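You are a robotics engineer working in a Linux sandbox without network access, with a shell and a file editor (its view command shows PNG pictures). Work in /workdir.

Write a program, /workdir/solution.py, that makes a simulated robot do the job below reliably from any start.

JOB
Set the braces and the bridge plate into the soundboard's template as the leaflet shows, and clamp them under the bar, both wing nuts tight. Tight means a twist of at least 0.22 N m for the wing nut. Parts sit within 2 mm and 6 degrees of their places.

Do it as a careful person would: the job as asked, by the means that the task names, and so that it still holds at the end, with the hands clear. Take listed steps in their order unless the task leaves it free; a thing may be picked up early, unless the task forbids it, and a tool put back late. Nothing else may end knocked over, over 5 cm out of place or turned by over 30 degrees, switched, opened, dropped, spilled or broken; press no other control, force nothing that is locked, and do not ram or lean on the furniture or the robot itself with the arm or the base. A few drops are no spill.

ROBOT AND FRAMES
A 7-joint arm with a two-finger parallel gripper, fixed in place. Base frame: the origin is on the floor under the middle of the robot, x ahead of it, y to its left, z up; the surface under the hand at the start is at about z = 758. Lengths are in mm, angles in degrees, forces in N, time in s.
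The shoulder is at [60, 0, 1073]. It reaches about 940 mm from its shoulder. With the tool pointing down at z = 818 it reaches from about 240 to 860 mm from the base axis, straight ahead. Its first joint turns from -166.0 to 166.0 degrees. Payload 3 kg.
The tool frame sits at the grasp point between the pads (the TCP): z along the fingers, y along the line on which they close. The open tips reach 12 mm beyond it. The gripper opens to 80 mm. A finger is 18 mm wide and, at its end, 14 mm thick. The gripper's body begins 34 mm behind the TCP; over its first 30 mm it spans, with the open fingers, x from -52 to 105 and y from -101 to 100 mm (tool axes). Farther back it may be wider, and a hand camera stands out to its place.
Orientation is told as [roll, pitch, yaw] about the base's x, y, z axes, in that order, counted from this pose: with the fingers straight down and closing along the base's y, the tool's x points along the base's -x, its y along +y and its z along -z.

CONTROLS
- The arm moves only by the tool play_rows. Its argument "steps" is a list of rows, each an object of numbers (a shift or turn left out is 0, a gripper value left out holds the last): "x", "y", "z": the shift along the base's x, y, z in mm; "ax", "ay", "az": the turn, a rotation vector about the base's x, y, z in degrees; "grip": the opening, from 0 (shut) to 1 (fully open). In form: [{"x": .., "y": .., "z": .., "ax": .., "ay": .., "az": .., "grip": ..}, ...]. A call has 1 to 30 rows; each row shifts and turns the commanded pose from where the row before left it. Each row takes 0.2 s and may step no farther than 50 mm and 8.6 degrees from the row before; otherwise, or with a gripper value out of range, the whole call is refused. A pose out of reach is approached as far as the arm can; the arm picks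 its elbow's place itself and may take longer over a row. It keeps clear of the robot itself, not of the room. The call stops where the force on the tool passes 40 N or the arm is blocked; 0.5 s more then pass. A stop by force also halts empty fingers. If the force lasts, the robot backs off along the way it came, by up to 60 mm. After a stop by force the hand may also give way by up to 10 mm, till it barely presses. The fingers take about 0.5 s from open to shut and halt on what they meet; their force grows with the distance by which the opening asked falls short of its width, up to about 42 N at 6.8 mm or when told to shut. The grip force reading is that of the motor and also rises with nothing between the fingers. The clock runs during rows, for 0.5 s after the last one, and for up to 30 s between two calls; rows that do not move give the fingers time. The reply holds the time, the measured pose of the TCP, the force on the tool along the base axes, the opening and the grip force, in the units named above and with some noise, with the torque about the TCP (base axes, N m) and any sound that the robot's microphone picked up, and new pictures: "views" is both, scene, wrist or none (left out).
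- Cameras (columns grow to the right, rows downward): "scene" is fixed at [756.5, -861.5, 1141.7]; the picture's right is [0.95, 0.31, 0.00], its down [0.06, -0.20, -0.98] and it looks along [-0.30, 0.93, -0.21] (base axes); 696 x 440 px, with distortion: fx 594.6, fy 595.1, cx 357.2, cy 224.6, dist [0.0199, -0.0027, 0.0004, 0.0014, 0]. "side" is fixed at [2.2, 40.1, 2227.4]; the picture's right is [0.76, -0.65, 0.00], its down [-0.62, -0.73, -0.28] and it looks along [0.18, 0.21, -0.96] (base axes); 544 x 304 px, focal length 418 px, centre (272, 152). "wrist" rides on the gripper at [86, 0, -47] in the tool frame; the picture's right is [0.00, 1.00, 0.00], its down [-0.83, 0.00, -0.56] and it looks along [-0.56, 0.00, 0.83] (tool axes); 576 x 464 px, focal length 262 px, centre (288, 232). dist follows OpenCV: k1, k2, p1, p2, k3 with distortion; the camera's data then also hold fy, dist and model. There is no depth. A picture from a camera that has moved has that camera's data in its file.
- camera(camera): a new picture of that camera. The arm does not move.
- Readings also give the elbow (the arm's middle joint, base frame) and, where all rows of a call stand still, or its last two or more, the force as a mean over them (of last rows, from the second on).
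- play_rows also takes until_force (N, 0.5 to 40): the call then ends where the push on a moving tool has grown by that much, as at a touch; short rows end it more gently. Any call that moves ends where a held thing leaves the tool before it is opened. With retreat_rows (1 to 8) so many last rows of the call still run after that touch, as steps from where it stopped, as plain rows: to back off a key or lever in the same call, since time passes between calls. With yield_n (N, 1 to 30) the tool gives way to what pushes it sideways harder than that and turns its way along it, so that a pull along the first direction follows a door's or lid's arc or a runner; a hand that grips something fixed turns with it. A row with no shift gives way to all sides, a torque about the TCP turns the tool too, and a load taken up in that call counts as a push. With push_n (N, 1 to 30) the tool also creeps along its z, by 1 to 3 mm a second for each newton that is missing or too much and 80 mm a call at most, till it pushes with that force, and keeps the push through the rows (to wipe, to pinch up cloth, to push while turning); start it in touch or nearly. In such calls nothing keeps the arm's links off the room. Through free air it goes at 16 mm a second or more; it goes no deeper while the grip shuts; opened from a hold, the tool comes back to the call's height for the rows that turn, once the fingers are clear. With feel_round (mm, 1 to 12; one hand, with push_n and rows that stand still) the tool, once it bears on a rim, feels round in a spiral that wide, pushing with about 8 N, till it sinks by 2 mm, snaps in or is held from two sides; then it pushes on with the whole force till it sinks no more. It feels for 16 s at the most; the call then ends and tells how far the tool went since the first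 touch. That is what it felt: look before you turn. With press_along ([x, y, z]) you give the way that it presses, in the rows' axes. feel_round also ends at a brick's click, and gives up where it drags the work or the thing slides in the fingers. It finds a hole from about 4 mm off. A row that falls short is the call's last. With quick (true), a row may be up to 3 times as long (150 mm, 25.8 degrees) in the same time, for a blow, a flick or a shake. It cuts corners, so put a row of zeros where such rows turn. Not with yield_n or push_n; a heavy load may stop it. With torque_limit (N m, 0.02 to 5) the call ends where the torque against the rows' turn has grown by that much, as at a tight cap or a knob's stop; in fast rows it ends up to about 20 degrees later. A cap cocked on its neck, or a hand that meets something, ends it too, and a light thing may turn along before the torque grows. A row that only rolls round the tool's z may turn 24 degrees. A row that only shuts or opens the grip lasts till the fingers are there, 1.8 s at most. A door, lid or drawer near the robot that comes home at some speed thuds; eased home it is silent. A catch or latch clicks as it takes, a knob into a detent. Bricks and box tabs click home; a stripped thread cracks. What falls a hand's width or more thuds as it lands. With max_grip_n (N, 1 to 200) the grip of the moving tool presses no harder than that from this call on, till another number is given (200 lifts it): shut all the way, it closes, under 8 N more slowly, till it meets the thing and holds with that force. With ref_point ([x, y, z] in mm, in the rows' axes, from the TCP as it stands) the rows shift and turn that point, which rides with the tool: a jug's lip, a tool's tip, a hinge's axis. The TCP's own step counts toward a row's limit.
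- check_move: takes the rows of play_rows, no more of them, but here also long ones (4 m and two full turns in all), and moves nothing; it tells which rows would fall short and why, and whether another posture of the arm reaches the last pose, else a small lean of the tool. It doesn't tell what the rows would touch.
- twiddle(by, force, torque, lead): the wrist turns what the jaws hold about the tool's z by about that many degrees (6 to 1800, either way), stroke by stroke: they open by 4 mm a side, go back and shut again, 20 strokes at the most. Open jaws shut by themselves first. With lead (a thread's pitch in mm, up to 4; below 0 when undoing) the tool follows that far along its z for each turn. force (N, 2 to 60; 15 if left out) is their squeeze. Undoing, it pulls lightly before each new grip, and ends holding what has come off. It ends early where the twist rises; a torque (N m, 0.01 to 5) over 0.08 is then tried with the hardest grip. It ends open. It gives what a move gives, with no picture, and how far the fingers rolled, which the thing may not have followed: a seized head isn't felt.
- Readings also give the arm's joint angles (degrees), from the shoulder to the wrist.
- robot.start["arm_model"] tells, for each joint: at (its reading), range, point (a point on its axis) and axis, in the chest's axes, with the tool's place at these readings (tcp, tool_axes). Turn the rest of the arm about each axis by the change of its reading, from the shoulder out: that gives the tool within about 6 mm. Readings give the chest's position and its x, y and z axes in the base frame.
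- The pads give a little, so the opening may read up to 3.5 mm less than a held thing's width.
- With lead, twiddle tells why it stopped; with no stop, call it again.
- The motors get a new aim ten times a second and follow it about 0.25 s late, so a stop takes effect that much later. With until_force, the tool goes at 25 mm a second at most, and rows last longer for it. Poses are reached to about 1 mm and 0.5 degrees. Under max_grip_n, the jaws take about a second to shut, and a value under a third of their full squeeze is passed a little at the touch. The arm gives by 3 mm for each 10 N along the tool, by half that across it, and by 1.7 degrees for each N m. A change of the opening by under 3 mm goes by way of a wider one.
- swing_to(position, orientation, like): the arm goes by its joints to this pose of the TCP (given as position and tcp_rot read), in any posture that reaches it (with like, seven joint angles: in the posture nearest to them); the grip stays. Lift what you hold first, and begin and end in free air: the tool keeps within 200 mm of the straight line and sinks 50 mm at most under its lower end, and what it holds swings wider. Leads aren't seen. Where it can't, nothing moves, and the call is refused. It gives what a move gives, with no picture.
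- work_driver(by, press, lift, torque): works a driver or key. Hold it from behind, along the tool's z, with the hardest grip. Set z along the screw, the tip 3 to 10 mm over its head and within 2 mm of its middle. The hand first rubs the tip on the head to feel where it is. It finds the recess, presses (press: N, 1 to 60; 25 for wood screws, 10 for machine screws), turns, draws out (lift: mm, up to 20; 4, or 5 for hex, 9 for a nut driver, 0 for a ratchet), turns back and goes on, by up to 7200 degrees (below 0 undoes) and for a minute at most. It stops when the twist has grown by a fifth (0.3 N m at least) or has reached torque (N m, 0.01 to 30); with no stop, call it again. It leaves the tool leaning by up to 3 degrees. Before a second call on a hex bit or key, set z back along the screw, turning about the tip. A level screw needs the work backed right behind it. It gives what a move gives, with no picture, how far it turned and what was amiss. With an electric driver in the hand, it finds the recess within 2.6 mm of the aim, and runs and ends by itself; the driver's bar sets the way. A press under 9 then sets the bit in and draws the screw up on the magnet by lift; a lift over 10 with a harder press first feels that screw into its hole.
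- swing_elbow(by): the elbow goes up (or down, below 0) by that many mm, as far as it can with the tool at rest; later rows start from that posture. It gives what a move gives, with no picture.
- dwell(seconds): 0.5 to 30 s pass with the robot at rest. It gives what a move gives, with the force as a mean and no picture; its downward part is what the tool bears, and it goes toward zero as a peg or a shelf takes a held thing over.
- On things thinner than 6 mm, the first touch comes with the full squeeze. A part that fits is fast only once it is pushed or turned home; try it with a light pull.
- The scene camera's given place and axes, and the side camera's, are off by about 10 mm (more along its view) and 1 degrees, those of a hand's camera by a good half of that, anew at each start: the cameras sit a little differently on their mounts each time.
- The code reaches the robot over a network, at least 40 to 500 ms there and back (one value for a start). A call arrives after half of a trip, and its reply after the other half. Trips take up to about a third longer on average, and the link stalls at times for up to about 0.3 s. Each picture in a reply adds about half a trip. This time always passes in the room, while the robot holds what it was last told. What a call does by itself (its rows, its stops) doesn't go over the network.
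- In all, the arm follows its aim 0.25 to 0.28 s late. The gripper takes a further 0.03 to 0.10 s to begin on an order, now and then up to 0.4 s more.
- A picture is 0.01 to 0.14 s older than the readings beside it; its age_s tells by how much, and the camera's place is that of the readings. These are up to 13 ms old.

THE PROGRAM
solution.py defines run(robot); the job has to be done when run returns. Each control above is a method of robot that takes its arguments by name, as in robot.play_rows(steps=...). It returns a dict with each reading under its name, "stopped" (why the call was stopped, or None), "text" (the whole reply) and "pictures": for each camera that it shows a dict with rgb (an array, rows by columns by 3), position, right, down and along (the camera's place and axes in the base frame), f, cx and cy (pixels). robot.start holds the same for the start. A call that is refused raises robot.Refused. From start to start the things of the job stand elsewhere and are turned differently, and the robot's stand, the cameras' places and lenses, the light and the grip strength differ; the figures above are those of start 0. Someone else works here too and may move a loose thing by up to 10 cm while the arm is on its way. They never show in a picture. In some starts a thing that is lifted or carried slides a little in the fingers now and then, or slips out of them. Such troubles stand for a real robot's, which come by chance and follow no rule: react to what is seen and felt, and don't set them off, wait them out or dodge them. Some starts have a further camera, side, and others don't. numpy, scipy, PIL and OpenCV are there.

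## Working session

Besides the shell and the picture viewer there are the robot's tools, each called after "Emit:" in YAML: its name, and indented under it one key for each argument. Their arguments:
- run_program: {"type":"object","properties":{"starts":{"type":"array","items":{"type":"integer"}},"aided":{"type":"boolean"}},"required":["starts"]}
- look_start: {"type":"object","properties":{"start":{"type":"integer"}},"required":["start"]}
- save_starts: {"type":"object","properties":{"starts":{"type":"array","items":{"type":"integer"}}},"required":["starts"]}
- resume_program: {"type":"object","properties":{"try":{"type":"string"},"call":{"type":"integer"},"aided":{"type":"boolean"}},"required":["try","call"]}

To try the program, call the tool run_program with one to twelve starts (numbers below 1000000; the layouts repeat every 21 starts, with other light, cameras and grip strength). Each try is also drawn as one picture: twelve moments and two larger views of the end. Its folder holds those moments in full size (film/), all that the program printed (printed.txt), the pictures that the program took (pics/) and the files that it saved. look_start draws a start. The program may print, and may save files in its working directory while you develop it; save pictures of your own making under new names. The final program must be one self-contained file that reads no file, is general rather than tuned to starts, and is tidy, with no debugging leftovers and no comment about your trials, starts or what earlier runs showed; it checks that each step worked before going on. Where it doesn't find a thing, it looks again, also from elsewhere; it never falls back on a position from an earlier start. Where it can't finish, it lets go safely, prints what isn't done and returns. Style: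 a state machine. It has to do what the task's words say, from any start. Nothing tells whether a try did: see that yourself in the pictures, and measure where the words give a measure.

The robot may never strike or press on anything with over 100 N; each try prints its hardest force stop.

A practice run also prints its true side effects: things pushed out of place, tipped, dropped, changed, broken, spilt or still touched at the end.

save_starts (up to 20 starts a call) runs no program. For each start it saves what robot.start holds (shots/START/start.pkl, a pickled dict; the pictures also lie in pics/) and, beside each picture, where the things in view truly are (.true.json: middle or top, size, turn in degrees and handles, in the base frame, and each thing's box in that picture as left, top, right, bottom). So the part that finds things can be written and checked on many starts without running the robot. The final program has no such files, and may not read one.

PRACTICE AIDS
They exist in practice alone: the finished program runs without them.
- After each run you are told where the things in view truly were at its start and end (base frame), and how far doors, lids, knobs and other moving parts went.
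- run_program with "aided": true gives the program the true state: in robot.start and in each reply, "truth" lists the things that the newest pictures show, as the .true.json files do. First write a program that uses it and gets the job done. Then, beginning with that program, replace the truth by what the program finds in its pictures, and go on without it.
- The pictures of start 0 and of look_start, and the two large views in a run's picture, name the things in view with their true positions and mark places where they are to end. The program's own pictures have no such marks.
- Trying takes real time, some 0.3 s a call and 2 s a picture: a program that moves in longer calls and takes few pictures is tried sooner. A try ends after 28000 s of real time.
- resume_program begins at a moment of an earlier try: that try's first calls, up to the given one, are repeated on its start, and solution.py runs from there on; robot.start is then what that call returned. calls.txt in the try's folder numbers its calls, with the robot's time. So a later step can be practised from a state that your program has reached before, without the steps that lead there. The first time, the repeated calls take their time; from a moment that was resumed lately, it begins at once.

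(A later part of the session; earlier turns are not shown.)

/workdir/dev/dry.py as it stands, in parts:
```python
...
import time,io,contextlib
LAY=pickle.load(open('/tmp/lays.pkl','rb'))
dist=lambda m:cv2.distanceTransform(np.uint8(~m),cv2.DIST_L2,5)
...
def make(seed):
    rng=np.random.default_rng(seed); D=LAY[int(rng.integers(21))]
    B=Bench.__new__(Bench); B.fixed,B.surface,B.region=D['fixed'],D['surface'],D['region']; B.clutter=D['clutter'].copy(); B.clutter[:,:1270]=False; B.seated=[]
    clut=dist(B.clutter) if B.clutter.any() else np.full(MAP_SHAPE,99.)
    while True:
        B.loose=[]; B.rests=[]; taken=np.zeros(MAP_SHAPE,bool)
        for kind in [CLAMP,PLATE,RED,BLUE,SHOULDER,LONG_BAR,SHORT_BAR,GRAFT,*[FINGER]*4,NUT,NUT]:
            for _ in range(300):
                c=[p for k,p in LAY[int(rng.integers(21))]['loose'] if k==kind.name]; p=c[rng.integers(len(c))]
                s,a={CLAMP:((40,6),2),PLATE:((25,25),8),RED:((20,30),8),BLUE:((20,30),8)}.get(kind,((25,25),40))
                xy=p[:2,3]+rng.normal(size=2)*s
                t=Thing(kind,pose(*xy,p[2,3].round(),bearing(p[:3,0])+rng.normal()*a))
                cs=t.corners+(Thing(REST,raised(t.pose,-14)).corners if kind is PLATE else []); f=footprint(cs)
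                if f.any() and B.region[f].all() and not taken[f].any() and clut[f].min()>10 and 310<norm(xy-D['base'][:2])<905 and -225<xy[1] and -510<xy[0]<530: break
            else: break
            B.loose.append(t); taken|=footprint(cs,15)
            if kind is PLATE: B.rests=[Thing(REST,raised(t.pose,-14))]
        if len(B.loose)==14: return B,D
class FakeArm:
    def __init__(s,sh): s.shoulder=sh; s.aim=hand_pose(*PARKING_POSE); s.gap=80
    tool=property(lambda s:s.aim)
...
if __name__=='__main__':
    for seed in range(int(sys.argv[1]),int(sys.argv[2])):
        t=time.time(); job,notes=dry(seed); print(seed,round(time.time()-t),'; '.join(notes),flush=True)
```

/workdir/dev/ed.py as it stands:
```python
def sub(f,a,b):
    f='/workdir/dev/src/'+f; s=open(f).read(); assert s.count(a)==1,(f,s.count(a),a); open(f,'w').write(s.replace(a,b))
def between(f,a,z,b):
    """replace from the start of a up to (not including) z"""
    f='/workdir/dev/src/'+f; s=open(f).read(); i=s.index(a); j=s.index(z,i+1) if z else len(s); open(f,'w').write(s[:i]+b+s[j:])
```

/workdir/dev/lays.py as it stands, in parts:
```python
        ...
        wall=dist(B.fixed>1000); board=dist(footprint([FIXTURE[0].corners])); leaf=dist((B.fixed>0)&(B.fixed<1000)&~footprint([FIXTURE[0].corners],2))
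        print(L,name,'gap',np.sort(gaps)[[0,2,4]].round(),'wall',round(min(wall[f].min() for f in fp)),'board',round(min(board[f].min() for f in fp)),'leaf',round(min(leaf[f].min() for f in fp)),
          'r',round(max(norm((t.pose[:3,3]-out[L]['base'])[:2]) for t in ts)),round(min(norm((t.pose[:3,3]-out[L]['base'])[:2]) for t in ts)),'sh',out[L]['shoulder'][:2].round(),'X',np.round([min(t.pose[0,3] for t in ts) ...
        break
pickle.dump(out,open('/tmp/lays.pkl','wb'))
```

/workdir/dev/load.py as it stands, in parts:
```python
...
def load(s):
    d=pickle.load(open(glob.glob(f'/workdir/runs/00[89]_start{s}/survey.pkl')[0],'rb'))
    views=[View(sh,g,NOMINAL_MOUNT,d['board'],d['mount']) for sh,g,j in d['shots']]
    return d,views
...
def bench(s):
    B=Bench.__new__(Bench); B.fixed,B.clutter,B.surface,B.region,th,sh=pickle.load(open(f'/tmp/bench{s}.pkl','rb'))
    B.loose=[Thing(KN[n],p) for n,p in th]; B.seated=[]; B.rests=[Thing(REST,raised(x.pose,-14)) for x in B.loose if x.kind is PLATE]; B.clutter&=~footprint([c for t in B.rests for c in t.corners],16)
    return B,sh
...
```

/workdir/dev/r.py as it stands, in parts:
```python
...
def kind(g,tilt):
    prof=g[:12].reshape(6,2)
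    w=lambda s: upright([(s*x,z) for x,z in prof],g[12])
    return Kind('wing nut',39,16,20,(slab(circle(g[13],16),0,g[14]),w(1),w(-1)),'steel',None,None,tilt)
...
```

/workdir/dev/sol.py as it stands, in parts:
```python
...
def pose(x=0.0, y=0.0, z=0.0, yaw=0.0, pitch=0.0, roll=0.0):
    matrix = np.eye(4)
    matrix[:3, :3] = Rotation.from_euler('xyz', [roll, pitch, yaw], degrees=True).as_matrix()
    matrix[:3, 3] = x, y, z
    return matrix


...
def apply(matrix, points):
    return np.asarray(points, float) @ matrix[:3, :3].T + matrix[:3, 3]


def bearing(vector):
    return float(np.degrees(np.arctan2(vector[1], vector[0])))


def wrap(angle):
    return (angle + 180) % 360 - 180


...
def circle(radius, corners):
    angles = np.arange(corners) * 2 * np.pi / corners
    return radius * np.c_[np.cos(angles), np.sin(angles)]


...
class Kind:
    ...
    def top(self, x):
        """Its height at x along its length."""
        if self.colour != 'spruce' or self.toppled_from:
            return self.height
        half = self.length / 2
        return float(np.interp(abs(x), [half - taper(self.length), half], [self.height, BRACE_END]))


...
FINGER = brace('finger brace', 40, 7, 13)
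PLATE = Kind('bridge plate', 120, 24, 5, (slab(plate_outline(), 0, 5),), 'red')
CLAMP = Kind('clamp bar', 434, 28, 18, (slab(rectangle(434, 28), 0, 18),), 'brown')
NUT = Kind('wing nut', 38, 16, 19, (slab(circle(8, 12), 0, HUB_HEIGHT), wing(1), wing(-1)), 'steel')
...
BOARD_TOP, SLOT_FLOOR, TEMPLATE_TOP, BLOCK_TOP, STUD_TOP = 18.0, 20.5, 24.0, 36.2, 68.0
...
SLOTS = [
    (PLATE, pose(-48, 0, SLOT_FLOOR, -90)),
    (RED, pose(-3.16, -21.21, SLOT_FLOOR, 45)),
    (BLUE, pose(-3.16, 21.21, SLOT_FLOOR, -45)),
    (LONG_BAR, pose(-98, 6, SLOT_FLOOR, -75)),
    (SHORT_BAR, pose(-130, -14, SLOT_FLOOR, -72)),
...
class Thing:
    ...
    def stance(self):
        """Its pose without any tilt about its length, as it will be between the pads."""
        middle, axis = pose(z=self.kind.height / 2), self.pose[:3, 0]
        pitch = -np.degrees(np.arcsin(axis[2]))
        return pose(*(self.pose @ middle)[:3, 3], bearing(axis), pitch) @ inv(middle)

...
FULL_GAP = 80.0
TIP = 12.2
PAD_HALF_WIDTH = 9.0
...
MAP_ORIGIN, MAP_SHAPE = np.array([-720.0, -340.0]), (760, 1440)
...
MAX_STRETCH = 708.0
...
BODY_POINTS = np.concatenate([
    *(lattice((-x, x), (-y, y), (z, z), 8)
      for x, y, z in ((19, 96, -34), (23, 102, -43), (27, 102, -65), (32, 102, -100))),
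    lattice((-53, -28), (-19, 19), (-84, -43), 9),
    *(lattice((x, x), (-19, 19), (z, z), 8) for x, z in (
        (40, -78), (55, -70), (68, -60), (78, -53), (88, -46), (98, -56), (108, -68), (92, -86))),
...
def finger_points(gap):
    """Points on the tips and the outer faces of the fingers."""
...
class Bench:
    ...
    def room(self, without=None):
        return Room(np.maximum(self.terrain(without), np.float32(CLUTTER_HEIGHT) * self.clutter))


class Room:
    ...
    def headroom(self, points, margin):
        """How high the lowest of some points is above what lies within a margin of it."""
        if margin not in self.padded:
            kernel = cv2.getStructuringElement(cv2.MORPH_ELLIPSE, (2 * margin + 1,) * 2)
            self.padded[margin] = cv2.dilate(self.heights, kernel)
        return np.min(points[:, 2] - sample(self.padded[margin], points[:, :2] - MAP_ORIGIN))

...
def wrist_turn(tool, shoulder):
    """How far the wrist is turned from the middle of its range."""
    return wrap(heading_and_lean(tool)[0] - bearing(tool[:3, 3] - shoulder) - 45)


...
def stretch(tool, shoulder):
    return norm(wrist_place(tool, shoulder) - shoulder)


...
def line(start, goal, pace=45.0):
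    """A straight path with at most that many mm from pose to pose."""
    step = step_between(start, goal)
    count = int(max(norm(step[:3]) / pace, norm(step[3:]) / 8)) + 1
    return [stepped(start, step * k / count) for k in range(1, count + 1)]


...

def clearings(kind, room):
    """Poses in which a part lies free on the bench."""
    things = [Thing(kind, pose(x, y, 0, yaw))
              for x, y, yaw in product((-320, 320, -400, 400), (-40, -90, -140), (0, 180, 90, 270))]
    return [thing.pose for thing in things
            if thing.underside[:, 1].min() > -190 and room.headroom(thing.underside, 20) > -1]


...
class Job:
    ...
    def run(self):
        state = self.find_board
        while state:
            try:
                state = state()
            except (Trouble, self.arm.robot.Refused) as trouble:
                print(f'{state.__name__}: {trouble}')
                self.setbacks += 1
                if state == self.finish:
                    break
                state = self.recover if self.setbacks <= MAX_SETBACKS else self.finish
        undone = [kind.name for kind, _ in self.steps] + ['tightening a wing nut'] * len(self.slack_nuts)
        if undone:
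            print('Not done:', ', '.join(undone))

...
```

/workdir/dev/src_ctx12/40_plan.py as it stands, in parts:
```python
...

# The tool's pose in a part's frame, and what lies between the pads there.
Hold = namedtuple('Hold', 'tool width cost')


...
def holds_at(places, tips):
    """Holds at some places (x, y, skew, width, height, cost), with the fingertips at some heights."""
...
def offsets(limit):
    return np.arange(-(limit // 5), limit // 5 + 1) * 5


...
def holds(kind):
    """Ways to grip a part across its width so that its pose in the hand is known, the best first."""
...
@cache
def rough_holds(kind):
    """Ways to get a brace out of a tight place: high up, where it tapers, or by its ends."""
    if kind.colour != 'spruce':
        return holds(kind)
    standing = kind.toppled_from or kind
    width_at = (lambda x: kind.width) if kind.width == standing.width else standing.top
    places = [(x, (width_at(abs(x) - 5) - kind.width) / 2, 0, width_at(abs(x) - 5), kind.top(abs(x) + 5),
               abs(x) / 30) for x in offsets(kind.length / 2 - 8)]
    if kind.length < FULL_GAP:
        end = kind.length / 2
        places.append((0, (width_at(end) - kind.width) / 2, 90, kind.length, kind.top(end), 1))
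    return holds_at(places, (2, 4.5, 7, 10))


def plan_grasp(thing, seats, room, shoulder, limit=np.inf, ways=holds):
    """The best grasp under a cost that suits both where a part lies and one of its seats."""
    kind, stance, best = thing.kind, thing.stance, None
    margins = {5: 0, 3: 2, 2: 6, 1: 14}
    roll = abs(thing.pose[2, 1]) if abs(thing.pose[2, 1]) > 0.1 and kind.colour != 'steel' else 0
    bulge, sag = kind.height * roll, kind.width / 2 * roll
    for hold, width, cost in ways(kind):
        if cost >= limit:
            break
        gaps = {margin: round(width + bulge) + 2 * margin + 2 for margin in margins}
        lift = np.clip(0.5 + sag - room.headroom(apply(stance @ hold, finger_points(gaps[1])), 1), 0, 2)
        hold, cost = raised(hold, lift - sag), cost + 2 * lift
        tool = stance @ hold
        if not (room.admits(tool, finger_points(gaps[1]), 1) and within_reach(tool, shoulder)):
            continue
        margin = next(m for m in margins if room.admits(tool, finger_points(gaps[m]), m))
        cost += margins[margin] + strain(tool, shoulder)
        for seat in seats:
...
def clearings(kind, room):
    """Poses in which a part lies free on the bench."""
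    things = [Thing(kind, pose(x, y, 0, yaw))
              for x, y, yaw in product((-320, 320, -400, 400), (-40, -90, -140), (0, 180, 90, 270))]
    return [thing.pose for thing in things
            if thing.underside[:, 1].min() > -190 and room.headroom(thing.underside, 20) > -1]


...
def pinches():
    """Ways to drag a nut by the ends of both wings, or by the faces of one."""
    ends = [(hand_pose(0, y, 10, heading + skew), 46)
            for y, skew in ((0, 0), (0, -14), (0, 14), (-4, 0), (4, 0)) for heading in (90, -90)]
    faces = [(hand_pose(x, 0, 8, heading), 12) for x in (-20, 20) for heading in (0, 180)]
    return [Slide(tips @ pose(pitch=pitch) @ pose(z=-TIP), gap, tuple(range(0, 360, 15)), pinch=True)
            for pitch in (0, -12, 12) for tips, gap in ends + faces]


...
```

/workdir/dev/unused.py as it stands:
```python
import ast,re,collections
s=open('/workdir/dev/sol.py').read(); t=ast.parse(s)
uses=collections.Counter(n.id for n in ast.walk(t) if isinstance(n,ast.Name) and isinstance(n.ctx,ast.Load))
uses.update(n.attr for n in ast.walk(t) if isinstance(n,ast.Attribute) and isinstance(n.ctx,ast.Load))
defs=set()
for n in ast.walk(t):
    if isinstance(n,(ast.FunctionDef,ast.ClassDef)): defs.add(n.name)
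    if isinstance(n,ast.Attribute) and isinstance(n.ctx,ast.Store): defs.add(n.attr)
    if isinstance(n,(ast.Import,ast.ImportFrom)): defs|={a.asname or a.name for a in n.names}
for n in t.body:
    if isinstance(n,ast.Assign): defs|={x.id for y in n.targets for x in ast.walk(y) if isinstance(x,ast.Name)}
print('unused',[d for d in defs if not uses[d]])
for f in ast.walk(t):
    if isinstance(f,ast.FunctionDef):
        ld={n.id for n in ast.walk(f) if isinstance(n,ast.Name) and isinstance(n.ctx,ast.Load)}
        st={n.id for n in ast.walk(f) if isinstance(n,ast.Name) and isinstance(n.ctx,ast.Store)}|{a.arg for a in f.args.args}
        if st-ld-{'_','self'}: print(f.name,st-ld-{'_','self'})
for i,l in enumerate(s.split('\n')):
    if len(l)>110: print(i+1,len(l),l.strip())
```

```bash
cd /workdir/dev && cat > drym.py <<'E'
# maps of made-up layouts
from dry import *
ims=[]
for seed in map(int,sys.argv[1:]):
    B,D=make(seed); h=B.room().heights
    im=cv2.applyColorMap(np.uint8(np.clip(np.sqrt(h)*18,0,255)),cv2.COLORMAP_TURBO); im[(h==0)&~B.surface]=0
    cv2.circle(im,tuple((D['shoulder'][:2]-MAP_ORIGIN).astype(int).tolist()),790,(255,255,255),1)
    im=np.ascontiguousarray(im[::-1][40:680,100:1340]); cv2.putText(im,str(seed),(600,60),0,1.6,(255,255,255),3); ims.append(cv2.resize(im,None,fx=.52,fy=.52,interpolation=cv2.INTER_AREA))
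ims+=[ims[0]*0]*(len(ims)%2)
cv2.imwrite('t.png',np.vstack([np.hstack(ims[i:i+2]) for i in range(0,len(ims),2)]))
E
python3 drym.py 5 7 12 19 32 45; python3 - <<'E'
import pickle,numpy as np
L=pickle.load(open('/tmp/lays.pkl','rb'))
for k,D in L.items():
    p=[p for n,p in D['loose'] if n=='bridge plate'][0]; print((round(p[0,3]),round(p[1,3]),round(np.degrees(np.arctan2(p[1,0],p[0,0])))),end=' ')
print()
print(sorted([(round(p[1,3]),round(p[0,3]),n[:5],k) for k,D in L.items() for n,p in D['loose'] if p[1,3]>150])[::-1])
E
```

```text
(307, 86, 21) (355, 164, -37) (305, 183, -9) (372, 0, -4) (323, 13, 14) (373, -44, 3) (360, 136, 26) (318, 73, 7) (317, 39, -11) (337, 120, 11) (313, 62, 7) (335, 65, 0) (321, 28, 5) (304, 70, 6) (349, 26, -28) (339, 105, 16) (359, 68, 1) (358, 44, 9) (333, 99, 9) (313, 41, 6) (326, 25, 6) 
[(289, 251, 'wing ', 0), (243, 358, 'short', 10), (232, 177, 'finge', 4), (227, 281, 'finge', 13), (221, 233, 'wing ', 18), (205, 309, 'wing ', 4), (204, 350, 'wing ', 11), (204, 191, 'finge', 9), (199, 304, 'finge', 8), (196, 203, 'finge', 2), (187, 260, 'finge', 15), (183, 305, 'bridg', 2), (182, 248, 'wing ', 3), (181, 372, 'finge', 10), (180, 373, 'finge', 19), (179, 390, 'finge', 0), (177, -276, 'red-m', 5), (176, 201, 'finge', 11), (164, 355, 'bridg', 1), (150, 456, 'wing ', 8)]
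```

View /workdir/dev/t.png

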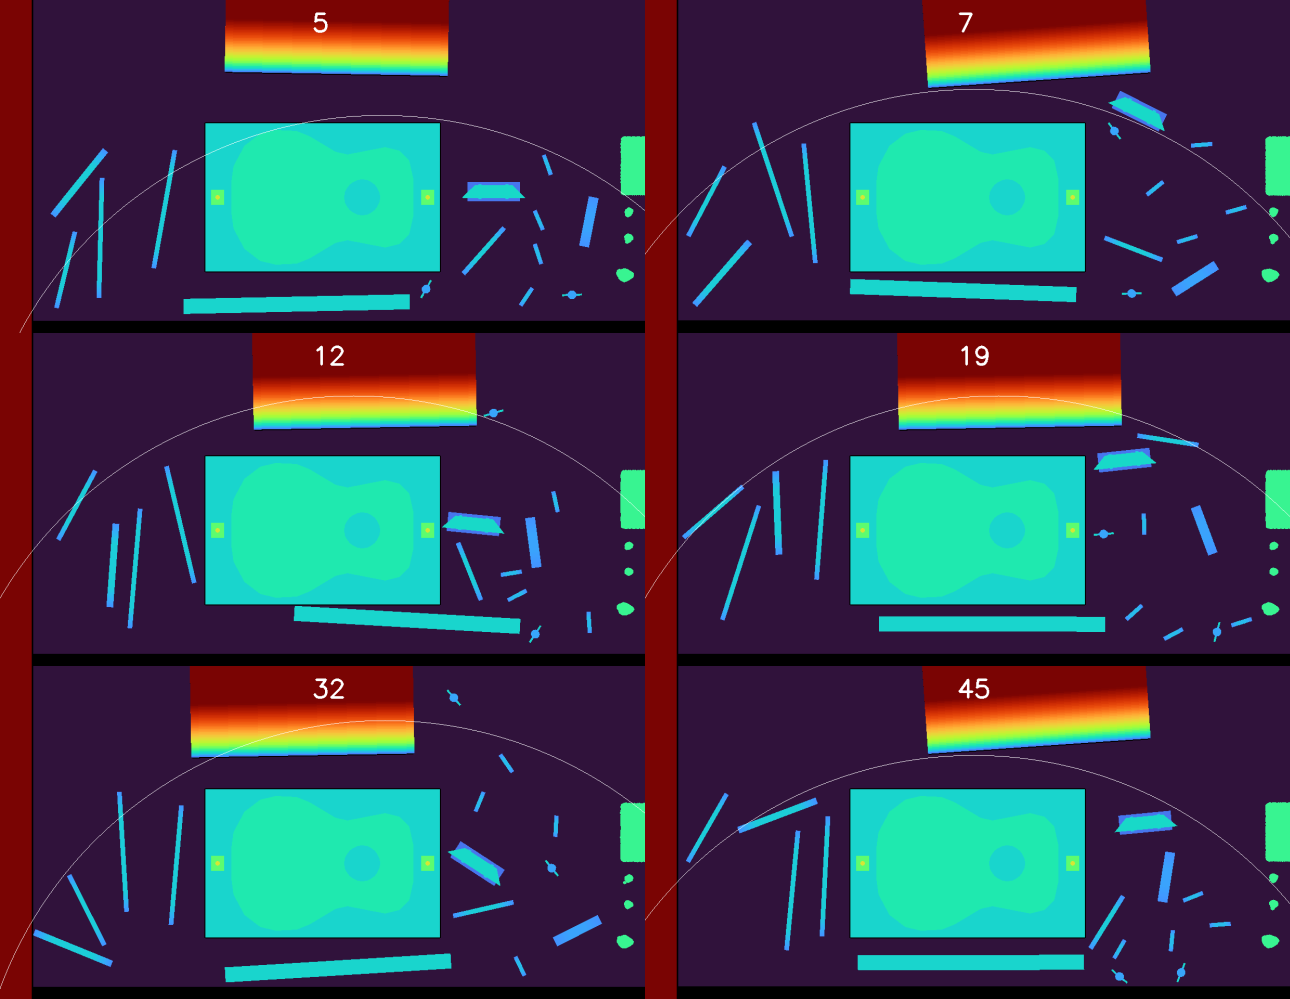

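```bash
cd /workdir/dev && python3 - <<'E'
import pickle,numpy as np
from numpy.linalg import norm
L=pickle.load(open('/tmp/lays.pkl','rb'))
rows=[(round(norm((p[:3,3]-D['shoulder'])[:2])),round(norm((p[:3,3]-D['base'])[:2])),n[:6],k,round(p[0,3]),round(p[1,3])) for k,D in L.items() for n,p in D['loose']]
print(sorted(rows)[::-1][:26])
print([r for r in sorted(rows)[::-1] if r[2]=='bridge'][:6])
print(np.histogram([r[0] for r in rows],np.arange(300,901,30))[0])
E
```

```text
[(850, 906, 'short ', 10, 358, 243), (845, 856, 'long t', 7, -487, 50), (843, 900, 'finger', 19, 373, 180), (838, 891, 'finger', 13, 281, 227), (832, 835, 'long t', 15, -411, 121), (823, 879, 'wing n', 7, 334, 125), (820, 822, 'long t', 0, -411, 104), (820, 817, 'red-ma', 20, -464, -103), (819, 875, 'wing n', 11, 350, 204), (818, 864, 'finger', 4, 177, 232), (818, 826, 'long t', 3, -459, 49), (813, 865, 'wing n', 4, 309, 205), (806, 815, 'wide s', 8, -384, 102), (804, 857, 'flat n', 14, 338, 140), (799, 856, 'finger', 10, 372, 181), (799, 805, 'wide s', 4, -412, 19), (797, 800, 'long t', 17, -444, -12), (796, 854, 'wing n', 3, 429, 124), (795, 813, 'blue-m', 7, -377, 62), (793, 801, 'wide s', 19, -483, 37), (789, 780, 'blue-m', 15, -491, -38), (788, 827, 'long t', 18, -501, -31), (787, 838, 'wing n', 3, 248, 182), (785, 842, 'finger', 14, 458, 74), (782, 793, 'long t', 1, -463, 89), (781, 785, 'long t', 13, -471, -15)]
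[(777, 834, 'bridge', 1, 355, 164), (768, 824, 'bridge', 7, 318, 73), (759, 818, 'bridge', 2, 305, 183), (746, 767, 'bridge', 6, 360, 136), (710, 769, 'bridge', 9, 337, 120), (699, 754, 'bridge', 14, 349, 26)]
[ 4  6 10  9  8 20 12 16 18 23 27 21 27 21 20 23 15  9  3  0]
```

```bash
cd /workdir/dev && sed -i "s/310<norm(xy-D\['base'\]\[:2\])<905/310<norm(xy-D['base'][:2]) and norm(xy-D['shoulder'][:2])<852/" dry.py && grep -c "852" dry.py; (OMP_NUM_THREADS=1 nohup python3 dry.py 100 170 > /tmp/dryA.txt 2>&1 &) ; (OMP_NUM_THREADS=1 nohup python3 dry.py 170 240 > /tmp/dryB.txt 2>&1 &); sleep 570; cat /tmp/dryA.txt /tmp/dryB.txt | wc -l
```

```text
1
50
```

```bash
sleep 575; cat /tmp/dryA.txt /tmp/dryB.txt | wc -l
```

```text
96
```

```bash
sleep 560; cat /tmp/dryA.txt /tmp/dryB.txt | wc -l; grep -h "FAIL\|COVER\|T:\|stretch\|rror" /tmp/dryA.txt /tmp/dryB.txt | cut -c1-200; cat /tmp/dryA.txt /tmp/dryB.txt | grep -o "\(press\|rake!\|pinch\|aside\|cost [0-9]*\) [a-z]*" | sed 's/cost [0-9]*/cost/' | sort | uniq -c
```

```text
140
105 18 press clamp @[30.0, -166.0],0; T:no clear way is found@[23.0, -179.0],0
106 6 T:the hand has no room at the bridge plate@[267.0, 211.0],-11; FAIL
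115 7 T:the hand has no room at the bridge plate@[333.0, 164.0],-39; FAIL
116 65 T:the hand has no room at the long tone bar@[-510.0, -17.0],57; FAIL
117 130 press blue-m@[-490.0, -36.0],-88; T:the hand has no room at the long tone bar@[-350.0, 107.0],45; FAIL
119 13 T:the hand has no room at the finger brace@[239.0, 243.0],-53; FAIL
126 9 T:the hand has no room at the bridge plate@[320.0, 210.0],-13; FAIL
132 6 T:the hand has no room at the bridge plate@[274.0, 199.0],-16; FAIL
136 20 T:the hand has no room at the wing nut@[321.0, 198.0],123; FAIL
137 80 press blue-m@[-498.0, -34.0],-88; T:the hand has no room at the blue-marked cross brace@[-473.0, -82.0],-88; FAIL
142 124 T:the hand has no room at the long tone bar@[-439.0, 94.0],56; FAIL
154 15 T:the hand has no room at the finger brace@[167.0, 231.0],103; FAIL
156 7 T:the hand has no room at the bridge plate@[340.0, 136.0],24; FAIL
163 14 press finger@[483.0, -0.0],91; T:the hand has no room at the finger brace@[168.0, 253.0],89; FAIL
172 18 T:the hand has no room at the wing nut@[243.0, 149.0],-172; FAIL
174 5 T:the hand has no room at the bridge plate@[302.0, 130.0],7; FAIL
179 8 T:the hand has no room at the bridge plate@[330.0, 135.0],15; FAIL
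193 26 rake! blue-m@[-505.0, -42.0],-86; press finger@[242.0, 72.0],-90; T:the hand has no room at the wing nut@[225.0, 232.0],-137; FAIL
197 6 T:the hand has no room at the bridge plate@[357.0, 136.0],12; FAIL
198 97 press long t@[-482.0, 69.0],55; T:the hand has no room at the long tone bar@[-496.0, -15.0],55; FAIL
202 6 T:the hand has no room at the bridge plate@[343.0, 205.0],-3; FAIL
205 6 T:the hand has no room at the bridge plate@[354.0, 180.0],-29; FAIL
220 126 T:the hand has no room at the long tone bar@[-472.0, 139.0],39; FAIL
221 5 T:the hand has no room at the bridge plate@[322.0, 145.0],27; FAIL
229 73 T:the hand has no room at the long tone bar@[-508.0, 40.0],55; FAIL
235 21 T:the hand has no room at the wing nut@[212.0, 212.0],157; FAIL
      1 cost aside
      1 cost wing
     12 pinch wing
      5 press blue
      4 press clamp
     16 press finger
     15 press long
      1 press short
      5 press wide
      1 rake! blue
      3 rake! long
      1 rake! wing
```

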